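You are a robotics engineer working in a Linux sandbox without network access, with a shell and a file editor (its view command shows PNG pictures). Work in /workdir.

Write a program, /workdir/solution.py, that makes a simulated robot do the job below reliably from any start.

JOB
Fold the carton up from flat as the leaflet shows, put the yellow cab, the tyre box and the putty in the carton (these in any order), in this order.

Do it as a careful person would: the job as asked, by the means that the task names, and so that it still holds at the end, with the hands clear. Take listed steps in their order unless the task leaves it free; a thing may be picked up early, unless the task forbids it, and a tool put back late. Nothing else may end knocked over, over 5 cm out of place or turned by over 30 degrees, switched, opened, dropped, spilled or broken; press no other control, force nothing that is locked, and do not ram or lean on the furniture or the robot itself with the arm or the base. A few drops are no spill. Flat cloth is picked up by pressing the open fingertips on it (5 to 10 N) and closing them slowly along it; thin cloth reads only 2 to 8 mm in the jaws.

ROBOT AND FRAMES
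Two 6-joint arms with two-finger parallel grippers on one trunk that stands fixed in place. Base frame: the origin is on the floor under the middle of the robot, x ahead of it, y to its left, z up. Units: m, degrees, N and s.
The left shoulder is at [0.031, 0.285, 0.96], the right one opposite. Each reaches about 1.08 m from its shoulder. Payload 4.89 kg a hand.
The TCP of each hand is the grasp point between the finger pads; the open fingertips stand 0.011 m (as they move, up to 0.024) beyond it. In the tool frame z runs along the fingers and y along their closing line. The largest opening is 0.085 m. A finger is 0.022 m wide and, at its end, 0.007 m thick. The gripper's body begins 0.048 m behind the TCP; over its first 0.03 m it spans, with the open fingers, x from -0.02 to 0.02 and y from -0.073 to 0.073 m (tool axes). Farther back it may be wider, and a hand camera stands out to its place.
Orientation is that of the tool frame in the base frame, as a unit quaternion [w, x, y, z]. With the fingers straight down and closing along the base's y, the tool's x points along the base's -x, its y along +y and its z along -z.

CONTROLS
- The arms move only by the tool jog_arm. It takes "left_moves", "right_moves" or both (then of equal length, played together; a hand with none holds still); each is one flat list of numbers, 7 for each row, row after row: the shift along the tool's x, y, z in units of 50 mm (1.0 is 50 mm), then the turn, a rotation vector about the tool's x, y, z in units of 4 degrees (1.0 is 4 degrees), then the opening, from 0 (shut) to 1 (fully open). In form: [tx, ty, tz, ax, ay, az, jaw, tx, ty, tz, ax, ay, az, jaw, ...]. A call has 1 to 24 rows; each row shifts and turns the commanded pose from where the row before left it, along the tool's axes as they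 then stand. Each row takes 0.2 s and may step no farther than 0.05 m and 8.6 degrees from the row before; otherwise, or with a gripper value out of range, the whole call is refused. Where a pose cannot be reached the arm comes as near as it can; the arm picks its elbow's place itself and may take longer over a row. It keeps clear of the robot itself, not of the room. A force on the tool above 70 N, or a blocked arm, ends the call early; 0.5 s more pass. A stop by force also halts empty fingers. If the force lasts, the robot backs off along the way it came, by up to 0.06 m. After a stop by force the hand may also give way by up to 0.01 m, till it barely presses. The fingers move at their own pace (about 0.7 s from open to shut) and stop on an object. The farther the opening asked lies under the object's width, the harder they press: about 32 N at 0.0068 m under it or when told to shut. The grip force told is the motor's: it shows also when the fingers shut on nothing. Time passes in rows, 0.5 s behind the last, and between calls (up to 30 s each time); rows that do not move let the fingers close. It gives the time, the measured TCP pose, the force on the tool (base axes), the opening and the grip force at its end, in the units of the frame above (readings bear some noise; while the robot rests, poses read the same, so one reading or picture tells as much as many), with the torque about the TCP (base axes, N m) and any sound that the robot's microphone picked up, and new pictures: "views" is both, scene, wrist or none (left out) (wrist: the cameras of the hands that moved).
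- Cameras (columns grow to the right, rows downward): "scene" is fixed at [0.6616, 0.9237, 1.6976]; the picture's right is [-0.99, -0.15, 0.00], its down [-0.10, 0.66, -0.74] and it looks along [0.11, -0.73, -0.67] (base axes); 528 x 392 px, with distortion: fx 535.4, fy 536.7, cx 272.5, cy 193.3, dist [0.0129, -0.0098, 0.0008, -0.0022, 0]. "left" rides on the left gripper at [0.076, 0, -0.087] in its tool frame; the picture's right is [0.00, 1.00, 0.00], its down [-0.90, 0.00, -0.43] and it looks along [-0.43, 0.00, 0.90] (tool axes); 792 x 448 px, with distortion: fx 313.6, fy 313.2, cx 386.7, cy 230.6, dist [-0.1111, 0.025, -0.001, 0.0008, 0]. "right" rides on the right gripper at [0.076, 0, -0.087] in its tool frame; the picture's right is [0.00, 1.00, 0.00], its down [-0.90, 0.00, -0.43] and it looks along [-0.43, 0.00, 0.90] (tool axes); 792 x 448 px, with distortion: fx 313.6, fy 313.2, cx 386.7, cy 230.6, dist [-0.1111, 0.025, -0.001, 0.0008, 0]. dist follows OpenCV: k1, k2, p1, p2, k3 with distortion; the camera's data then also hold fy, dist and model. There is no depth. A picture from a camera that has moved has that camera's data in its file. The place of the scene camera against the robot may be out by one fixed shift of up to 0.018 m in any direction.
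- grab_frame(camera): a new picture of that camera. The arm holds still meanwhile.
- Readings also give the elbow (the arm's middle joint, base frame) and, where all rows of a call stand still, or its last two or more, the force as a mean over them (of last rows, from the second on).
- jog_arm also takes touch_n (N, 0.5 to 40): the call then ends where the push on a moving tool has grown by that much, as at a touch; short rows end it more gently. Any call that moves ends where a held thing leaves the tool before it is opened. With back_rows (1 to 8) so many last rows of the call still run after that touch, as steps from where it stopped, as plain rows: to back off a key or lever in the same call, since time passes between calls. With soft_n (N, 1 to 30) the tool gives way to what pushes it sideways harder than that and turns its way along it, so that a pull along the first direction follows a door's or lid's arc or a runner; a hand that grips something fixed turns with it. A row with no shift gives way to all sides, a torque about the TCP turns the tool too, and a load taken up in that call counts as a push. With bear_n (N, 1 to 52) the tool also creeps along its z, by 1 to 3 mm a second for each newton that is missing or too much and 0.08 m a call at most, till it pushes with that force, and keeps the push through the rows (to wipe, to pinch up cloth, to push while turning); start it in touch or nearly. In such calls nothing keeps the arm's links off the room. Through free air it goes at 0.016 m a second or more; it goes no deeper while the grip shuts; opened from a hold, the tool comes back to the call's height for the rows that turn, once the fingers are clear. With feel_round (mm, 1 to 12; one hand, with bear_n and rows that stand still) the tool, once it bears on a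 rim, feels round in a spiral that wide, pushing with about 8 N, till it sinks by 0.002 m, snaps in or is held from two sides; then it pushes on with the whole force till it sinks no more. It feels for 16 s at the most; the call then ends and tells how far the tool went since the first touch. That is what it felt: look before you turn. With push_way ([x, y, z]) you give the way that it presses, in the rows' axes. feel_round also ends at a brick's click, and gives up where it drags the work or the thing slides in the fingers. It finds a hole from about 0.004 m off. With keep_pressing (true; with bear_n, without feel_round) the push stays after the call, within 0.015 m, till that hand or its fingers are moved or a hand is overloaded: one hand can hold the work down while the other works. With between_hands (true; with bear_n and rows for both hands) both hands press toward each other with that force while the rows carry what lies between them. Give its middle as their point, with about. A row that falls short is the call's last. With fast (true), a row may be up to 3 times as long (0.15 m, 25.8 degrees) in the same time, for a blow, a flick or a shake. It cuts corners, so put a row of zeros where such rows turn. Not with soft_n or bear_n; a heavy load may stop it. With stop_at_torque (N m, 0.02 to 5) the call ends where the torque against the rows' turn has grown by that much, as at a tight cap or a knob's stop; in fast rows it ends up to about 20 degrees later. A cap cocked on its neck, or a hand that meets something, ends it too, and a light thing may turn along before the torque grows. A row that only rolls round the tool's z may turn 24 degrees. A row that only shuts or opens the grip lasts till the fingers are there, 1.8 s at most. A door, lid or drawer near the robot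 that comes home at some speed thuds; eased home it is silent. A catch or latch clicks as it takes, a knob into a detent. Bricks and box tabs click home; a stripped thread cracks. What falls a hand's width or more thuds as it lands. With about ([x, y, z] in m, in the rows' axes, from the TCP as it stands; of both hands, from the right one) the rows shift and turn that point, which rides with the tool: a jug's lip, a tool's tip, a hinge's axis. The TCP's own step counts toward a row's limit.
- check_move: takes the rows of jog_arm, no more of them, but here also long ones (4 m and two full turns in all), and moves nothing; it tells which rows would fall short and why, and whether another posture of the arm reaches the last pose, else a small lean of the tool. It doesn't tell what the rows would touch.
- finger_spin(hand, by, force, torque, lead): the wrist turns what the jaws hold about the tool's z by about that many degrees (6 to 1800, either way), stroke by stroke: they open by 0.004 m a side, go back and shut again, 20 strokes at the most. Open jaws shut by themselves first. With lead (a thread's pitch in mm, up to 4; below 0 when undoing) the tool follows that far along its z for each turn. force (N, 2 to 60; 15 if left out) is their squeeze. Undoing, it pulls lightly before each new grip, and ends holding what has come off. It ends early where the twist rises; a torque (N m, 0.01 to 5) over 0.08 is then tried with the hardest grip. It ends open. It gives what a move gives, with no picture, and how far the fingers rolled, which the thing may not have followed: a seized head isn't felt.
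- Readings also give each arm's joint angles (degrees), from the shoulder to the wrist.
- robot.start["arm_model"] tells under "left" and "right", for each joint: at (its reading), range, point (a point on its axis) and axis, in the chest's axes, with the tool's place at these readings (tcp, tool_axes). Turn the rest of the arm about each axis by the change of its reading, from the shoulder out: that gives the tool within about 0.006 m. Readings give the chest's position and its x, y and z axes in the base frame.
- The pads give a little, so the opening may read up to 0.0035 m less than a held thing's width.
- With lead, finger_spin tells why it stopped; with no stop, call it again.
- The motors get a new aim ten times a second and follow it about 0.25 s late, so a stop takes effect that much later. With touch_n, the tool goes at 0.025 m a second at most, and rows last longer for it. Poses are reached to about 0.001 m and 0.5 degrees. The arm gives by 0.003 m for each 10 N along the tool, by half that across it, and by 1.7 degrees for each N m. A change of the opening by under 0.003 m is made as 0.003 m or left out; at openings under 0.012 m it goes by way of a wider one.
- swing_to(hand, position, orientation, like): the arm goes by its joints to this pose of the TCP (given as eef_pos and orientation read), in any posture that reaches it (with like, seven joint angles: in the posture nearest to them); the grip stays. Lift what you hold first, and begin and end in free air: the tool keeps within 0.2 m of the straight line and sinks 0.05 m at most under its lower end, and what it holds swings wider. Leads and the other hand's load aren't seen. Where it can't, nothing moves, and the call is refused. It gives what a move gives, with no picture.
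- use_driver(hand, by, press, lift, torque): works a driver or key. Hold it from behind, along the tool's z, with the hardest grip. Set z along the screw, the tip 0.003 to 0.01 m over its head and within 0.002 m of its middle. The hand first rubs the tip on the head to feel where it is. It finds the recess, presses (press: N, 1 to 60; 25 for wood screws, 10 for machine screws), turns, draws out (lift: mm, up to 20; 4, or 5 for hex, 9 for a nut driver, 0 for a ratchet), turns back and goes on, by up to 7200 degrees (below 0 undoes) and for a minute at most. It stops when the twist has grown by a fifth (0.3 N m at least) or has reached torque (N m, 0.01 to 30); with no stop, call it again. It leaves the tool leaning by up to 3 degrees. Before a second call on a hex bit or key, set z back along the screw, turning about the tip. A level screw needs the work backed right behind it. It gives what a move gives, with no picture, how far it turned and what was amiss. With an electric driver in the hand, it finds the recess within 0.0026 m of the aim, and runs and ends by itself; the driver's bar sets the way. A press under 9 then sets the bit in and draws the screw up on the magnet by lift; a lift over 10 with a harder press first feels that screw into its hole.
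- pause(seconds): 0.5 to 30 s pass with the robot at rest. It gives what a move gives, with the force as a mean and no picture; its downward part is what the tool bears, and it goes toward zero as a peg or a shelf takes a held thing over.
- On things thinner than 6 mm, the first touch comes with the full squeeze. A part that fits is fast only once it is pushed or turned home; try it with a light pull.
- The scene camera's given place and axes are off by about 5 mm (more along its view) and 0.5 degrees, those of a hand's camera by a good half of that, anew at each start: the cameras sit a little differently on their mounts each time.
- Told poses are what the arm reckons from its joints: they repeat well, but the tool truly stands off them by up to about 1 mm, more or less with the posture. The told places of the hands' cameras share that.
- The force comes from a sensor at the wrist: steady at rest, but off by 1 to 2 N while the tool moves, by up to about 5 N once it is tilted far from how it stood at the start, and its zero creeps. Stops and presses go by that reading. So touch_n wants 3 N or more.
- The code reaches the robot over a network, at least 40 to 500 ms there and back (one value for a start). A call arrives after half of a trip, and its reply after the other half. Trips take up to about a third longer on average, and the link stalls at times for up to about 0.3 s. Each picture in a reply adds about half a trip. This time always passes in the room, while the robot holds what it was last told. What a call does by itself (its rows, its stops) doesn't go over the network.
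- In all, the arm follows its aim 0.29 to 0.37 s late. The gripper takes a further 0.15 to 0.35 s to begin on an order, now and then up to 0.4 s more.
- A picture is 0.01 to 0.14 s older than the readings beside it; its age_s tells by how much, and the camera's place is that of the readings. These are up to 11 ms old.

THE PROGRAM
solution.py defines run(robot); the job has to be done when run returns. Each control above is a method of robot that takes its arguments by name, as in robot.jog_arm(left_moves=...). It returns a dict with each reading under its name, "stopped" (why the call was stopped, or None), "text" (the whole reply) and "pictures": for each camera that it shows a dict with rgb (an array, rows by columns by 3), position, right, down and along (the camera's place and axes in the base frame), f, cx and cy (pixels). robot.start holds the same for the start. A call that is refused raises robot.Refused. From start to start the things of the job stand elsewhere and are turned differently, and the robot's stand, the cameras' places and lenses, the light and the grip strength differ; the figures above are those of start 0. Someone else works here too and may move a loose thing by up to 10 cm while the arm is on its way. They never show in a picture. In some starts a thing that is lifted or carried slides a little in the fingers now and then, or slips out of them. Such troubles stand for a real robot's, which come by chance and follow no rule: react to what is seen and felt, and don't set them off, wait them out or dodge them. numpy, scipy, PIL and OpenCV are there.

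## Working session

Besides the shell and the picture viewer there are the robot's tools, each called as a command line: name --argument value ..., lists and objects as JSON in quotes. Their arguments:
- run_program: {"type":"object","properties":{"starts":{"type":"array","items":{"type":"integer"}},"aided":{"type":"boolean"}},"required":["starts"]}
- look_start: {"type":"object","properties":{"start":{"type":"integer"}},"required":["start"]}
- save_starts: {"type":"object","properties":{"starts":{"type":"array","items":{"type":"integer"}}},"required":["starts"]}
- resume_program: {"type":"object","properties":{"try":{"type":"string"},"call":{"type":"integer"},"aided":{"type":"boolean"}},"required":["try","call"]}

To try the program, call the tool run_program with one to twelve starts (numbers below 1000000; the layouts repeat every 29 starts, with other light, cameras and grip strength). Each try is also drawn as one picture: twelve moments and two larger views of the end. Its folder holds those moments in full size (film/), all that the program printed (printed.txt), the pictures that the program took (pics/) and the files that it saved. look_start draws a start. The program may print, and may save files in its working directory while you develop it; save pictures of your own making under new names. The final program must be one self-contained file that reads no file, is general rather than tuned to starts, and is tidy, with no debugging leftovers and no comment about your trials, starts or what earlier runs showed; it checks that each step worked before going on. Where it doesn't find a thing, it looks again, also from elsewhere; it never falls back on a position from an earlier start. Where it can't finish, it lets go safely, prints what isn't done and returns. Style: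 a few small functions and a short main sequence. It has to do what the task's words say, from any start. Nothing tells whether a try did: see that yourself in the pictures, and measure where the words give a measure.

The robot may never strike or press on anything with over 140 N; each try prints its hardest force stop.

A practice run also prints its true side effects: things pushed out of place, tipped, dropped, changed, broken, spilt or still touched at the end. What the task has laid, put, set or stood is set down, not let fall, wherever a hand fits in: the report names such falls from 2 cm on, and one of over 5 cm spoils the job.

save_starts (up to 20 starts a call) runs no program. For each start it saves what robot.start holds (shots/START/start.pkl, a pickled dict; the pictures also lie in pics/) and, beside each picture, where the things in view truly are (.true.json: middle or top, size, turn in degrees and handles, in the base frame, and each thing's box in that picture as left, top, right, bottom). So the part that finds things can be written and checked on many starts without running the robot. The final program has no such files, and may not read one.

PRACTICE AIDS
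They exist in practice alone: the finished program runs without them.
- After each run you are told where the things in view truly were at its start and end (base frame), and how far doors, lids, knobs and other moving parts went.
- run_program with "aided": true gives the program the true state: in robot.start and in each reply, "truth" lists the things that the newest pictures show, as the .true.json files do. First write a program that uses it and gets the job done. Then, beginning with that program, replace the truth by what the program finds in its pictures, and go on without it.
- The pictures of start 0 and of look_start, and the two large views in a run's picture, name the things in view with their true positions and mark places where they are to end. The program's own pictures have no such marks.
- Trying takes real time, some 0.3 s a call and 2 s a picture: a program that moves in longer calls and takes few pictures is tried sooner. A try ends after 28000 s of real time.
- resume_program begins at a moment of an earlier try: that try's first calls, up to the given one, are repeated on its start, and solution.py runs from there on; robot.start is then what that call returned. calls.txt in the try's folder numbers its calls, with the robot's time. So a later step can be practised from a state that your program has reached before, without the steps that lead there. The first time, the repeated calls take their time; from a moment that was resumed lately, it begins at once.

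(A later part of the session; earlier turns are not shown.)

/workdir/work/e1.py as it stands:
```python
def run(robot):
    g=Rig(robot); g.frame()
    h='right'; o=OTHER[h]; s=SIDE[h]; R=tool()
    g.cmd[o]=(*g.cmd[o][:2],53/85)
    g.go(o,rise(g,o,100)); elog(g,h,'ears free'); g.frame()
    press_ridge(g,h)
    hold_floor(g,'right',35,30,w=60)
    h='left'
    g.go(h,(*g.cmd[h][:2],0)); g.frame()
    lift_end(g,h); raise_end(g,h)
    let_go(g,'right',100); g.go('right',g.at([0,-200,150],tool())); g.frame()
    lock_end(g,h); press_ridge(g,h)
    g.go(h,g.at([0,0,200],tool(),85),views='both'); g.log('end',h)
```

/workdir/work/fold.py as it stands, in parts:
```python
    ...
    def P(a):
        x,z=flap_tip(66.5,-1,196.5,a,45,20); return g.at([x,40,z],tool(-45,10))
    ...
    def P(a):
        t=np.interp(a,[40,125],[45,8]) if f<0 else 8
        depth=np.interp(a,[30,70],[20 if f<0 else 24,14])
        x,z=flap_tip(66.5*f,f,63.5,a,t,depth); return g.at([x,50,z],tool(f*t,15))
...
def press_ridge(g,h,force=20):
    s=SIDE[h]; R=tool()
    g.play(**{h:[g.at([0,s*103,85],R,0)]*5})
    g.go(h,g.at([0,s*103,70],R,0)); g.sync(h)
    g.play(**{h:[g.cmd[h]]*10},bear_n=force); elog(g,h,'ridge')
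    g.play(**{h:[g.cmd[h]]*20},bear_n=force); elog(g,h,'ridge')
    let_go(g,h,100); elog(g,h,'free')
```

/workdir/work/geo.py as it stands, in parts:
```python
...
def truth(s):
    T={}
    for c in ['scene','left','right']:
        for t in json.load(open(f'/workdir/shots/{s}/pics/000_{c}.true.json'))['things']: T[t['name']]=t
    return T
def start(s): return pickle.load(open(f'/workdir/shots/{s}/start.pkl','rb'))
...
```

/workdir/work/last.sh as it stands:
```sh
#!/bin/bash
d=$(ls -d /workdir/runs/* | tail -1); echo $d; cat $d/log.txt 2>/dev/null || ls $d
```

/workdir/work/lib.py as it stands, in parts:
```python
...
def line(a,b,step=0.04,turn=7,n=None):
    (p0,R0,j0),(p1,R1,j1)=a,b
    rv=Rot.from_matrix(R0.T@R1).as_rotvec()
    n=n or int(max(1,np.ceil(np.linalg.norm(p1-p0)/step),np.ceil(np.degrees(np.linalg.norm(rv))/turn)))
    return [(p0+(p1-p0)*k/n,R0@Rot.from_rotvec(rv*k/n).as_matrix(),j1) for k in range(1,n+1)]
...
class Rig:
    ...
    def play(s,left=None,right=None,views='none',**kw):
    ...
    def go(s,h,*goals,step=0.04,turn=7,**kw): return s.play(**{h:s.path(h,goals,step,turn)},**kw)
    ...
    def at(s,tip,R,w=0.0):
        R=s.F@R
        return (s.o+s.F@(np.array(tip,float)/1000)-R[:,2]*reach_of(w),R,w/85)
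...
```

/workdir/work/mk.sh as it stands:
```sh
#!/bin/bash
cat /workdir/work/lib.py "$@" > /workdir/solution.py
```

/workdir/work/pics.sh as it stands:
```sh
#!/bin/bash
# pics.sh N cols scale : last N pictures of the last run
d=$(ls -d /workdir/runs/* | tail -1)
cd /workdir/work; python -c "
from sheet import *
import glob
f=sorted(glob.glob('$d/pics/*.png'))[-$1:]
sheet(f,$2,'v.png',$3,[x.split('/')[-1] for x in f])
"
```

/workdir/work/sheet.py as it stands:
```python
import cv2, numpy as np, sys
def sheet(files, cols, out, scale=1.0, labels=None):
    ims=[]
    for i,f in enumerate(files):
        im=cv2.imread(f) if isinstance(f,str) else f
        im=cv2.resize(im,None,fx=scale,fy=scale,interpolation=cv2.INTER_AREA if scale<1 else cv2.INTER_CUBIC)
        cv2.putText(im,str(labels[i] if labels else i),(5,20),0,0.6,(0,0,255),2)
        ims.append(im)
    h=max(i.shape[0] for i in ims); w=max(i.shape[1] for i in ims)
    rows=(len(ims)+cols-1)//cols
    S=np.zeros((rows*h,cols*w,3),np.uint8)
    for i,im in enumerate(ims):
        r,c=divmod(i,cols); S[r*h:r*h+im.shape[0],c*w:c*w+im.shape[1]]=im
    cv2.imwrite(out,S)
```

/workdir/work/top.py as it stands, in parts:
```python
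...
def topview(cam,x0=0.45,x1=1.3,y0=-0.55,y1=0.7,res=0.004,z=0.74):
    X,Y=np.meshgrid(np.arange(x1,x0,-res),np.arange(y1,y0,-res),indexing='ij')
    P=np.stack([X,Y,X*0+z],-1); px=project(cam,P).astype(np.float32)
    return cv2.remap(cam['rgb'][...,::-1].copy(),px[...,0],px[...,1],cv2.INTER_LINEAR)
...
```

```bash
cd /workdir/work; ./last.sh | cut -c1-240
```

```text
/workdir/runs/029_start9
[1] ears free tip [  0. -48.  99.] w 39.8: F [-0.5  0.2  0.4] R1=89.6 R2=79.8 R3=99.5 eRF=89.6 eRB=None wF=84.0 wB=89.5 C [0. 0. 1.] yaw 0 tilt 0
```

```bash
cd /workdir/work; python - <<'E'
s=open('fold.py').read()
s=s.replace("    g.play(**{h:[g.at([0,s*103,85],R,0)]*5})\n","    g.go(h,g.at([0,s*103,90],R,0)); g.play(**{h:[g.at([0,s*103,85],R,0)]*4})\n")
open('fold.py','w').write(s)
E
./mk.sh fold.py e1.py
```

```text
(no output)
```

resume_program --try "028_start9" --call 101 --aided true

```text
start 9: the program ran to its end; ended at 392 s after 45 calls; force stops 0; side effects: none; picture: runs/030_start9/film.png
truly, at the start (base frame, m): carton middle [0.761, 0.04, 0.741], turned -85.0 degrees; yellow cab middle [0.935, -0.376, 0.767], turned 93.0 degrees; carton inside top [0.765, 0.04, 0.743], turned -85.0 degrees; tyre box middle [0.698, -0.318, 0.758], turned -69.0 degrees; putty middle [0.895, -0.157, 0.759], turned 13.0 degrees; carton left front ear middle [0.653, 0.166, 0.741], turned to 0.0 degrees (shut 90.0, open 0.0); carton front wall middle [0.663, 0.031, 0.741], turned to 0.0 degrees (shut 90.0, open 0.0); carton right front ear middle [0.676, -0.103, 0.741], turned to 0.0 degrees (shut 90.0, open 0.0); carton right inner wall middle [0.778, -0.169, 0.741], turned to 0.0 degrees (shut 90.0, open 0.0); carton left wall top middle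 [0.747, 0.214, 0.741], turned to 0.0 degrees (shut 90.0, open 0.0); carton left outer wall middle [0.749, 0.179, 0.741], turned to 0.0 degrees (shut 90.0, open 0.0); carton left inner wall middle [0.744, 0.248, 0.741], turned to 0.0 degrees (shut 90.0, open 0.0); carton right wall top middle [0.775, -0.135, 0.741], turned to 0.0 degrees (shut 90.0, open 0.0); carton right outer wall middle [0.772, -0.1, 0.741], turned to 0.0 degrees (shut 90.0, open 0.0)
truly, at the end (base frame, m): carton middle [0.653, 0.068, 0.741], turned -89.0 degrees; yellow cab middle [0.935, -0.376, 0.767], turned 93.0 degrees; carton inside top [0.657, 0.068, 0.743], turned -89.0 degrees; tyre box middle [0.698, -0.318, 0.758], turned -69.0 degrees; putty middle [0.895, -0.157, 0.759], turned 13.0 degrees; carton right wall top middle [0.655, -0.037, 0.805], turned to 89.5 degrees (shut 90.0, open 0.0); carton right outer wall middle [0.655, -0.041, 0.773], turned to 89.6 degrees (shut 90.0, open 0.0); carton right inner wall middle [0.655, -0.034, 0.774], turned to 89.8 degrees (shut 90.0, open 0.0); carton right front ear middle [0.618, -0.038, 0.772], turned to 89.6 degrees (shut 90.0, open 0.0); carton left wall top middle [0.651, 0.173, 0.804], turned to 92.7 degrees (shut 90.0, open 0.0); carton front wall middle [0.586, 0.066, 0.773], turned to 89.3 degrees (shut 90.0, open 0.0); carton back wall middle [0.72, 0.069, 0.773], turned to 89.3 degrees (shut 90.0, open 0.0); carton left inner wall middle [0.651, 0.169, 0.773], turned to 86.7 degrees (shut 90.0, open 0.0); carton left outer wall middle [0.651, 0.176, 0.773], turned to 89.6 degrees (shut 90.0, open 0.0); carton left front ear middle [0.614, 0.172, 0.772], turned to 89.6 degrees (shut 90.0, open 0.0); carton left back ear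 middle [0.688, 0.174, 0.772], turned to 89.6 degrees (shut 90.0, open 0.0)
truly, parts that move: carton left front ear turns from 90 (shut) to 0 (open) degrees: 0 at the start, 0 to 90 on the way, 89.6 at the end; carton front wall turns from 90 (shut) to 0 (open) degrees: 0 at the start, 0 to 89.3 on the way, 89.3 at the end; carton right front ear turns from 90 (shut) to 0 (open) degrees: 0 at the start, 0 to 89.7 on the way, 89.6 at the end; carton right inner wall turns from 90 (shut) to 0 (open) degrees: 0 at the start, 0 to 99.6 on the way, 89.8 at the end; carton left wall top turns from 90 (shut) to 0 (open) degrees: 0 at the start, 0 to 98.5 on the way, 92.7 at the end; carton left outer wall turns from 90 (shut) to 0 (open) degrees: 0 at the start, 0 to 90.4 on the way, 89.6 at the end; carton left inner wall turns from 90 (shut) to 0 (open) degrees: 0 at the start, 0 to 108.6 on the way, 86.7 at the end; carton right wall top turns from 90 (shut) to 0 (open) degrees: 0 at the start, 0 to 89.6 on the way, 89.5 at the end
```

```bash
cd /workdir/work; ./last.sh | cut -c1-240
```

```text
/workdir/runs/030_start9
[1] ears free tip [  0. -48.  99.] w 39.8: F [-0.5  0.2  0.4] R1=89.6 R2=79.8 R3=99.5 eRF=89.6 eRB=None wF=84.0 wB=89.5 C [0. 0. 1.] yaw 0 tilt 0
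[5] ridge tip [  -1. -102.   64.] w 0.0: F [-4.   1.1 19.4] R1=90.1 R2=88.6 R3=90.8 eRF=89.7 eRB=None wF=87.6 wB=89.4 C [0. 0. 2.] yaw 0 tilt 0
    ['heard: click, click']
[6] ridge tip [  -1. -103.   64.] w 0.0: F [-4.1  1.  19.7] R1=90.0 R2=89.6 R3=89.8 eRF=89.7 eRB=None wF=87.6 wB=89.4 C [0. 0. 2.] yaw 0 tilt 0
[8] free tip [  -1. -103.  100.] w 0.0: F [-0.4  0.6  0.3] R1=89.5 R2=89.6 R3=89.8 eRF=89.6 eRB=None wF=87.6 wB=89.4 C [0. 0. 1.] yaw 0 tilt 0
[13] under tip [-63. 215. -21.] w 0.0: F [-1.  -0.9 -1.2] L1=0.3 L2=0.1 L3=-0.0 eLF=79.8 eLB=78.2 wF=87.6 wB=88.8 C [0. 0. 1.] yaw 0 tilt 0
[14] top tip [-55. 140. 100.] w 0.0: F [-1.   0.5 -1.4] L1=74.6 L2=6.7 L3=5.9 eLF=88.0 eLB=87.9 wF=87.3 wB=87.1 C [0. 0. 1.] yaw 0 tilt 0
[15] back tip [-56. 216.  14.] w 0.0: F [-0.3 -0.4 -1.2] L1=36.6 L2=1.3 L3=1.4 eLF=83.7 eLB=82.4 wF=87.4 wB=87.3 C [0. 0. 1.] yaw 0 tilt 0
[16] free tip [-86. 216.  14.] w 0.0: F [-0.6 -0.4 -1.3] L1=36.6 L2=1.3 L3=1.4 eLF=83.7 eLB=82.4 wF=87.4 wB=87.3 C [0. 0. 1.] yaw 0 tilt 0
[17] behind tip [  1. 228.  30.] w 0.0: F [-1.8  0.5  1.8] L1=36.3 L2=1.3 L3=1.4 eLF=83.7 eLB=82.4 wF=87.4 wB=87.4 C [0. 0. 1.] yaw 0 tilt 0
[18] up tip [  1. 121. 112.] w 0.0: F [-0.6  1.3  0.3] L1=85.5 L2=4.9 L3=4.2 eLF=89.1 eLB=89.1 wF=87.5 wB=87.4 C [0. 0. 1.] yaw 0 tilt 0
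[19] phi 30 tip [  1.  88. 108.] w 0.0: F [-0.9  3.1  1.2] L1=90.4 L2=19.8 L3=13.4 eLF=90.0 eLB=90.0 wF=87.5 wB=87.5 C [0. 0. 1.] yaw 0 tilt 0
[20] phi 60 tip [ 1. 78. 95.] w 0.0: F [0.1 1.6 2.1] L1=90.4 L2=37.6 L3=13.6 eLF=90.0 eLB=90.0 wF=87.5 wB=87.5 C [0. 0. 1.] yaw 0 tilt 0
[21] phi 90 tip [ 1. 72. 74.] w 0.0: F [-1.9  0.3  2. ] L1=89.0 L2=69.1 L3=12.6 eLF=89.5 eLB=89.5 wF=87.5 wB=87.5 C [0. 0. 1.] yaw 0 tilt 0
[25] open tip [ 1. 93. 75.] w 43.3: F [-0.7  0.9  1.2] L1=87.2 L2=73.6 L3=7.8 eLF=89.3 eLB=89.3 wF=87.6 wB=87.6 C [ 1. -4.  1.] yaw 0 tilt 0
[26] z 35 tip [ 2. 92. 36.] w 43.7: F [-0.1 -0.2  3.5] L1=88.5 L2=98.5 L3=37.7 eLF=89.5 eLB=89.5 wF=87.6 wB=87.6 C [ 1. -4.  1.] yaw 0 tilt 0
[27] low tip [ 1. 96. 14.] w 34.7: F [-1.1  1.9  3.8] L1=89.0 L2=98.4 L3=54.8 eLF=89.5 eLB=89.5 wF=87.6 wB=87.6 C [1. 3. 1.] yaw 0 tilt 0
[28] w 26 grip 3.5 tip [ 1. 97. 12.] w 26.5: F [-0.6  0.8  0.2] L1=89.1 L2=97.1 L3=64.5 eLF=89.5 eLB=89.5 wF=87.6 wB=87.6 C [0. 0. 1.] yaw 0 tilt 0
[29] w 18 grip 7.5 tip [  0. 101.  13.] w 21.1: F [-0.1  0.9 -0.1] L1=89.0 L2=83.2 L3=84.1 eLF=89.5 eLB=89.5 wF=87.6 wB=87.6 C [0. 2. 2.] yaw 0 tilt 0
[30] w 14 grip 8.7 tip [  1. 103.  13.] w 17.9: F [-0.6  0.9  0.2] L1=89.2 L2=76.5 L3=94.4 eLF=89.5 eLB=89.5 wF=87.6 wB=87.7 C [0. 2. 1.] yaw 0 tilt 0
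[31] w 10 grip 3.1 tip [  1. 105.  13.] w 10.9: F [-0.6  0.7 -0.4] L1=89.8 L2=70.3 L3=108.2 eLF=89.6 eLB=89.6 wF=87.6 wB=87.7 C [0. 1. 1.] yaw 0 tilt 0
[32] w 6 grip 7.6 tip [  1. 105.  13.] w 9.4: F [-0.5  0.7 -0.4] L1=89.9 L2=71.5 L3=108.6 eLF=89.6 eLB=89.6 wF=87.6 wB=87.7 C [0. 0. 2.] yaw 0 tilt 0
[33] w 13 grip 0.0 tip [  1. 105.  12.] w 12.9: F [-0.3  0.8 -0.4] L1=89.7 L2=76.7 L3=102.4 eLF=89.6 eLB=89.6 wF=87.6 wB=87.7 C [0. 1. 1.] yaw 0 tilt 0
[34] w 16 grip 0.0 tip [  1. 105.  12.] w 15.6: F [-0.6  0.9 -0.3] L1=89.7 L2=76.7 L3=102.4 eLF=89.6 eLB=89.6 wF=87.6 wB=87.7 C [0. 1. 1.] yaw 0 tilt 0
[35] w 19 grip 0.0 tip [  1. 105.  12.] w 18.7: F [-0.6  0.9 -0.3] L1=89.7 L2=76.7 L3=102.4 eLF=89.6 eLB=89.6 wF=87.6 wB=87.7 C [0. 1. 1.] yaw 0 tilt 0
[36] w 40 grip 0.0 tip [  1. 105.  13.] w 40.2: F [-0.4  1.  -0.1] L1=89.7 L2=76.7 L3=102.4 eLF=89.6 eLB=89.6 wF=87.6 wB=87.7 C [0. 1. 1.] yaw 0 tilt 0
[37] up tip [  0. 104.  90.] w 40.2: F [-0.6  0.8 -0.3] L1=89.7 L2=76.7 L3=102.4 eLF=89.6 eLB=89.6 wF=87.6 wB=87.7 C [0. 1. 1.] yaw 0 tilt 0
[41] ridge tip [  1. 101.  65.] w 0.0: F [-5.6  0.7 19.8] L1=90.0 L2=92.9 L3=87.5 eLF=89.6 eLB=89.6 wF=89.2 wB=89.2 C [0. 1. 2.] yaw 0 tilt 0
    ['heard: click, click']
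[42] ridge tip [  1. 101.  65.] w 0.0: F [-5.6  0.6 19.6] L1=90.0 L2=92.9 L3=87.5 eLF=89.6 eLB=89.6 wF=89.3 wB=89.3 C [0. 1. 2.] yaw 0 tilt 0
[44] free tip [  1. 102. 100.] w 0.0: F [-0.8  0.7 -0.5] L1=89.6 L2=92.7 L3=86.7 eLF=89.6 eLB=89.6 wF=89.3 wB=89.3 C [0. 1. 1.] yaw 0 tilt 0
[45] end t=391.2 | L tip [ -0.6  -0.2 199.4] F [-0.2  1.2 -0.7] w 84.6
      C [0. 1. 1.] yaw 0 tilt 0 L1=90 L2=93 L3=87 R1=90 R2=90 R3=90 eLB=90 eLF=90 eRF=90 wB=89 wF=89
```

View /workdir/runs/030_start9/film.png

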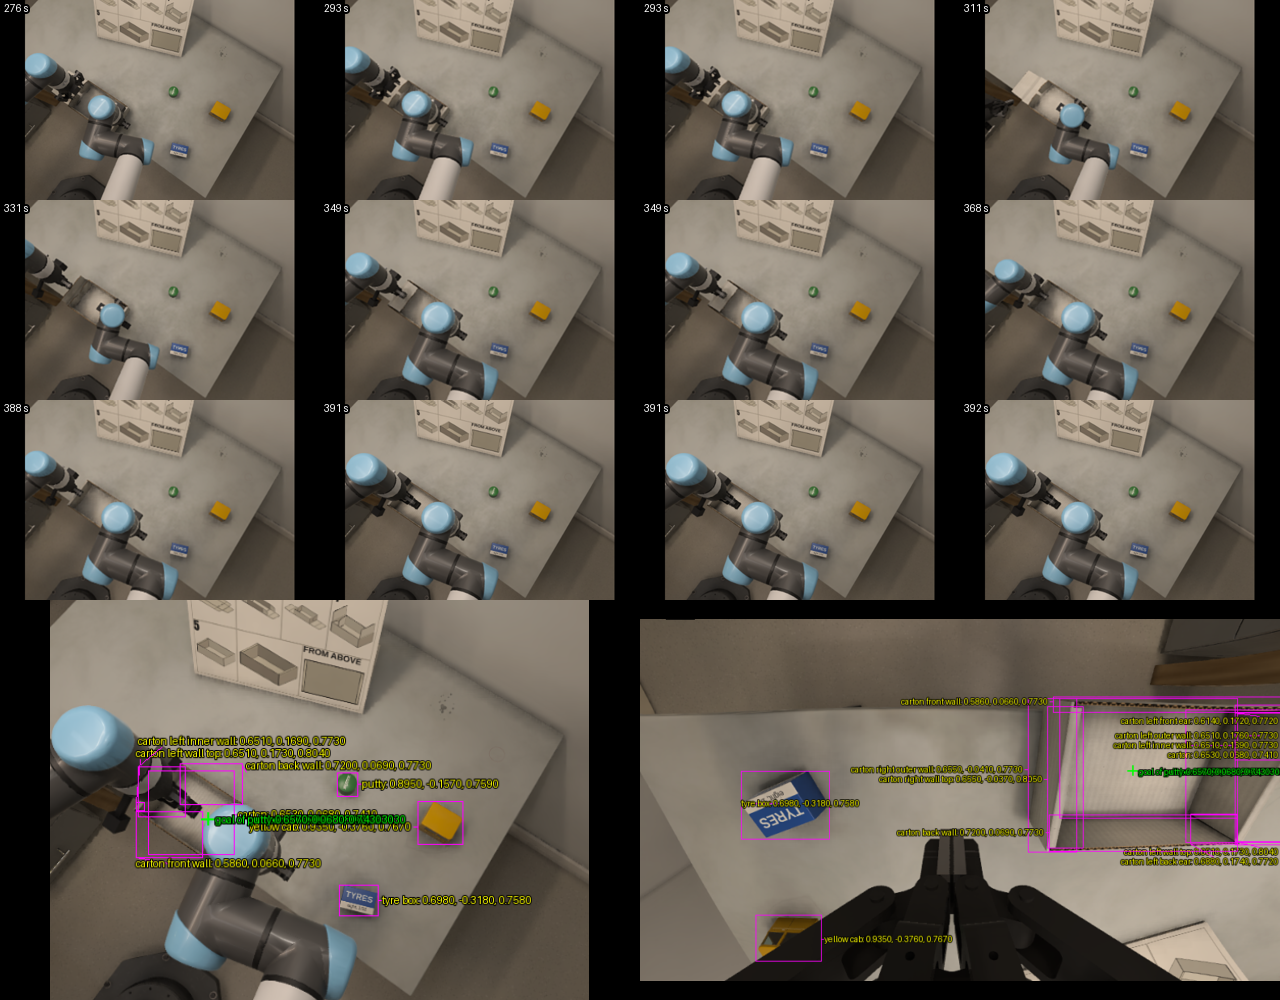

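```bash
cd /workdir/work; ./pics.sh 2 2 1.0; ls ../runs/030_start9/pics | tail -5
```

```text
140_right.png
191_left.json
191_left.png
191_scene.json
191_scene.png
```

```bash
cd /workdir/work; cat geo.py top.py sheet.py crop.py; python - <<'E'
from geo import *
for s in range(29):
    T=truth(s); T={t['name']:t for t in T} if isinstance(T,list) else T
    c=T['carton']; st=start(s)
    print(s,'C',c['centre'][:2],round(c['yaw']%180-90),*[(n[:4],T[n]['centre'][:2],T[n]['yaw']) if n in T else (n[:4],None) for n in('yellow cab','tyre box','putty')],'L',np.round(st['left_eef_pos'],2),'R',np.round(st['right_eef_pos'],2))
E
```

```text
import json,pickle,numpy as np,cv2
def truth(s):
    T={}
    for c in ['scene','left','right']:
        for t in json.load(open(f'/workdir/shots/{s}/pics/000_{c}.true.json'))['things']: T[t['name']]=t
    return T
def start(s): return pickle.load(open(f'/workdir/shots/{s}/start.pkl','rb'))
def project(cam,P):
    P=np.asarray(P,float)-np.asarray(cam['position'])
    z=P@np.asarray(cam['along']); x=P@np.asarray(cam['right'])/z; y=P@np.asarray(cam['down'])/z
    k1,k2,p1,p2,k3=cam['dist']; r2=x*x+y*y; g=1+k1*r2+k2*r2**2+k3*r2**3
    xd=x*g+2*p1*x*y+p2*(r2+2*x*x); yd=y*g+p1*(r2+2*y*y)+2*p2*x*y
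    return np.stack([cam['f']*xd+cam['cx'],cam['fy']*yd+cam['cy']],-1)
def loadpic(path):
    cam=json.load(open(path+'.json')); cam['rgb']=cv2.imread(path+'.png')[...,::-1].copy(); return cam
from geo import *
from sheet import *
def topview(cam,x0=0.45,x1=1.3,y0=-0.55,y1=0.7,res=0.004,z=0.74):
    X,Y=np.meshgrid(np.arange(x1,x0,-res),np.arange(y1,y0,-res),indexing='ij')
    P=np.stack([X,Y,X*0+z],-1); px=project(cam,P).astype(np.float32)
    return cv2.remap(cam['rgb'][...,::-1].copy(),px[...,0],px[...,1],cv2.INTER_LINEAR)
if __name__=='__main__':
    ims=[]
    for s in range(29):
        im=topview(start(s)['pictures']['scene'])
        for x in (0.6,0.7,1.0): cv2.line(im,(0,int((1.3-x)/0.004)),(400,int((1.3-x)/0.004)),(255,255,0),1)
        for y in (0,0.2): cv2.line(im,(int((0.7-y)/0.004),0),(int((0.7-y)/0.004),400),(255,255,0),1)
        ims.append(im)
    sheet(ims,6,'v.png')
import cv2, numpy as np, sys
def sheet(files, cols, out, scale=1.0, labels=None):
    ims=[]
    for i,f in enumerate(files):
        im=cv2.imread(f) if isinstance(f,str) else f
        im=cv2.resize(im,None,fx=scale,fy=scale,interpolation=cv2.INTER_AREA if scale<1 else cv2.INTER_CUBIC)
        cv2.putText(im,str(labels[i] if labels else i),(5,20),0,0.6,(0,0,255),2)
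        ims.append(im)
    h=max(i.shape[0] for i in ims); w=max(i.shape[1] for i in ims)
    rows=(len(ims)+cols-1)//cols
    S=np.zeros((rows*h,cols*w,3),np.uint8)
    for i,im in enumerate(ims):
        r,c=divmod(i,cols); S[r*h:r*h+im.shape[0],c*w:c*w+im.shape[1]]=im
    cv2.imwrite(out,S)
import cv2,sys
from sheet import *
def crop(f,x,y,w,h,k):
    im=cv2.imread(f)[y:y+h,x:x+w]; return cv2.resize(im,None,fx=k,fy=k,interpolation=cv2.INTER_CUBIC)
0 C [0.78, 0.097] -34 ('yell', [0.949, -0.206], 110.0) ('tyre', [0.826, -0.247], -129.0) ('putt', [0.744, -0.211], -3.0) L [0.65 0.16 1.03] R [ 0.53 -0.28  1.02]
1 C [0.844, 0.222] 8 ('yell', [0.814, -0.088], 102.0) ('tyre', [0.926, -0.092], 35.0) ('putt', [0.846, -0.253], 77.0) L [0.52 0.21 1.06] R [ 0.53 -0.19  1.05]
2 C [0.759, 0.156] -11 ('yell', [0.876, -0.11], -139.0) ('tyre', [0.744, -0.165], -150.0) ('putt', [0.954, 0.006], 22.0) L [0.61 0.26 1.07] R [ 0.53 -0.19  0.99]
3 C [0.801, 0.067] 17 ('yell', [0.911, -0.25], -10.0) ('tyre', [0.796, -0.278], 152.0) ('putt', [0.691, -0.154], 59.0) L [0.55 0.13 1.07] R [ 0.6  -0.3   1.03]
4 C [0.82, 0.245] -1 ('yell', [0.728, -0.129], -164.0) ('tyre', [0.889, -0.238], 102.0) ('putt', [0.917, -0.113], -115.0) L [0.69 0.39 0.98] R [ 0.54 -0.14  1.05]
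5 C [0.842, 0.216] -10 ('yell', [0.918, -0.053], 9.0) ('tyre', [0.76, -0.239], 106.0) ('putt', [0.805, -0.109], -52.0) L [0.59 0.23 1.06] R [ 0.58 -0.15  1.  ]
6 C [0.815, 0.246] 1 ('yell', [0.864, -0.082], -116.0) ('tyre', [0.733, -0.31], -69.0) ('putt', [0.667, -0.211], -73.0) L [0.62 0.22 0.98] R [ 0.67 -0.31  1.07]
7 C [0.789, 0.251] 5 ('yell', [0.797, -0.221], 151.0) ('tyre', [0.871, -0.069], 143.0) ('putt', [0.765, -0.088], -48.0) L [0.65 0.27 1.04] R [ 0.58 -0.24  1.01]
8 C [0.798, 0.28] -17 ('yell', [0.824, -0.274], -52.0) ('tyre', [0.714, -0.079], -79.0) ('putt', [0.871, -0.112], -132.0) L [0.65 0.31 1.02] R [ 0.62 -0.28  1.01]
9 C [0.761, 0.04] 5 ('yell', [0.935, -0.376], 93.0) ('tyre', [0.698, -0.318], -69.0) ('putt', [0.895, -0.157], 13.0) L [0.53 0.18 1.07] R [ 0.56 -0.38  0.99]
10 C [0.814, 0.167] 4 ('yell', [1.016, 0.0], 86.0) ('tyre', [0.879, -0.135], -117.0) ('putt', [0.992, -0.267], -104.0) L [0.68 0.23 1.03] R [ 0.7  -0.32  1.05]
11 C [0.787, 0.194] 11 ('yell', [0.894, -0.122], -179.0) ('tyre', [0.748, -0.191], 2.0) ('putt', [0.897, -0.281], 80.0) L [0.52 0.2  1.07] R [ 0.54 -0.27  0.98]
12 C [0.772, 0.31] -48 ('yell', [0.786, -0.036], 54.0) ('tyre', [0.92, -0.025], 53.0) ('putt', [0.794, -0.225], 25.0) L [0.6  0.3  1.05] R [ 0.55 -0.11  1.05]
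13 C [0.845, 0.254] -15 ('yell', [0.694, -0.066], 64.0) ('tyre', [0.843, -0.15], -21.0) ('putt', [1.031, -0.228], -155.0) L [0.69 0.33 1.01] R [ 0.6  -0.17  0.99]
14 C [0.759, 0.231] 20 ('yell', [0.972, -0.029], 155.0) ('tyre', [0.877, -0.224], 172.0) ('putt', [0.701, -0.058], -68.0) L [0.64 0.37 1.08] R [ 0.66 -0.26  1.01]
15 C [0.831, 0.168] 9 ('yell', [0.874, -0.211], 139.0) ('tyre', [0.719, -0.142], -95.0) ('putt', [0.732, -0.263], -36.0) L [0.5  0.25 1.05] R [ 0.62 -0.26  1.02]
16 C [0.765, 0.216] 14 ('yell', [0.727, -0.145], 170.0) ('tyre', [0.907, -0.134], -156.0) ('putt', [0.811, -0.235], 174.0) L [0.63 0.26 1.02] R [ 0.72 -0.3   1.01]
17 C [0.754, 0.265] -34 ('yell', [0.79, -0.059], 178.0) ('tyre', [0.871, -0.174], -34.0) ('putt', [0.693, -0.16], 65.0) L [0.53 0.29 1.  ] R [ 0.7  -0.3   0.97]
18 C [0.802, 0.216] 42 ('yell', [0.81, -0.122], 111.0) ('tyre', [0.707, -0.142], 133.0) ('putt', [0.952, -0.198], -84.0) L [0.63 0.33 0.98] R [ 0.65 -0.24  1.03]
19 C [0.81, 0.254] 4 ('yell', [0.905, -0.11], 117.0) ('tyre', [0.77, -0.162], 107.0) ('putt', [0.686, -0.22], -18.0) L [0.64 0.28 1.07] R [ 0.69 -0.29  1.03]
20 C [0.843, 0.128] -34 ('yell', [0.867, -0.356], -118.0) ('tyre', [0.888, -0.173], -178.0) ('putt', [0.734, -0.331], 16.0) L [0.6  0.19 1.02] R [ 0.67 -0.35  1.06]
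21 C [0.829, 0.248] -18 ('yell', [0.858, -0.248], 104.0) ('tyre', [0.816, -0.144], 119.0) ('putt', [1.031, -0.099], 6.0) L [0.51 0.31 1.05] R [ 0.73 -0.32  0.98]
22 C [0.827, 0.233] -24 ('yell', [0.947, -0.025], 165.0) ('tyre', [1.017, -0.137], -20.0) ('putt', [0.726, -0.087], 126.0) L [0.58 0.25 1.  ] R [ 0.6  -0.18  1.  ]
23 C [0.817, 0.064] 17 ('yell', [0.852, -0.287], -104.0) ('tyre', [1.049, -0.207], -146.0) ('putt', [0.958, -0.216], 52.0) L [0.53 0.18 1.04] R [ 0.64 -0.35  0.99]
24 C [0.855, 0.319] 16 ('yell', [0.758, -0.21], 153.0) ('tyre', [0.956, -0.187], -163.0) ('putt', [0.79, 0.091], -167.0) L [0.55 0.34 1.04] R [ 0.56 -0.21  1.04]
25 C [0.86, 0.104] -4 ('yell', [0.951, -0.204], -4.0) ('tyre', [0.712, -0.215], 69.0) ('putt', [0.73, -0.109], -161.0) L [0.53 0.17 1.05] R [ 0.71 -0.34  1.  ]
26 C [0.759, 0.213] -14 ('yell', [0.949, -0.148], 54.0) ('tyre', [0.645, -0.186], 82.0) ('putt', [0.819, -0.229], -85.0) L [0.64 0.24 1.03] R [ 0.7  -0.34  1.01]
27 C [0.832, 0.144] -28 ('yell', [0.972, -0.18], -48.0) ('tyre', [0.841, -0.142], 63.0) ('putt', [0.933, -0.299], 105.0) L [0.66 0.23 1.04] R [ 0.53 -0.3   1.02]
28 C [0.864, 0.237] -12 ('yell', [0.601, 0.102], 83.0) ('tyre', [0.688, -0.162], -132.0) ('putt', [0.657, 0.014], 161.0) L [0.61 0.42 1.03] R [ 0.53 -0.18  1.02]
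```

```bash
cd /workdir/work; cat > lay.py <<'E'
from top import *
import sys
OUT=np.array([(66.5,108),(67.5,171),(63,238),(-63,238),(-67.5,171),(-68.5,165),(-113,165),(-128,142),(-130,105)]); OUT=np.r_[[(130,105),(128,142),(113,165),(68.5,165)],OUT[1:]]; OUT=np.r_[OUT,-OUT]/1000
def R2(a): c,s=np.cos(np.radians(a)),np.sin(np.radians(a)); return np.array([[c,-s],[s,c]])
res=0.003
def px(P): P=np.array(P); return np.c_[(0.75-P[:,1])/res,(1.3-P[:,0])/res].round().astype(np.int32)
for part,rng in (('a',range(0,15)),('b',range(15,29))):
  ims=[]
  for s in rng:
    st=start(s); im=topview(st['pictures']['scene'],0.4,1.3,-0.55,0.75,res)
    T=truth(s); c=T['carton']
    cv2.polylines(im,[px(OUT@R2(c['yaw']%180-90).T+c['centre'][:2])],True,(0,0,255),1)
    for n in('yellow cab','tyre box','putty'):
        t=T[n]; q=np.array([(1,1),(1,-1),(-1,-1),(-1,1)])*np.array(t['size'][:2])/2
        cv2.polylines(im,[px(q@R2(t['yaw']).T+t['centre'][:2])],True,(255,0,255),1)
    for x in (0.6,0.7,1.0): cv2.line(im,(0,int((1.3-x)/res)),(20,int((1.3-x)/res)),(255,255,0),1)
    for y in (0,): cv2.line(im,(int((0.75-y)/res),280),(int((0.75-y)/res),400),(255,255,0),1)
    ims.append(im)
  sheet(ims,4,f'lay_{part}.png',1,list(rng))
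E
python lay.py
```

```text
(no output)
```

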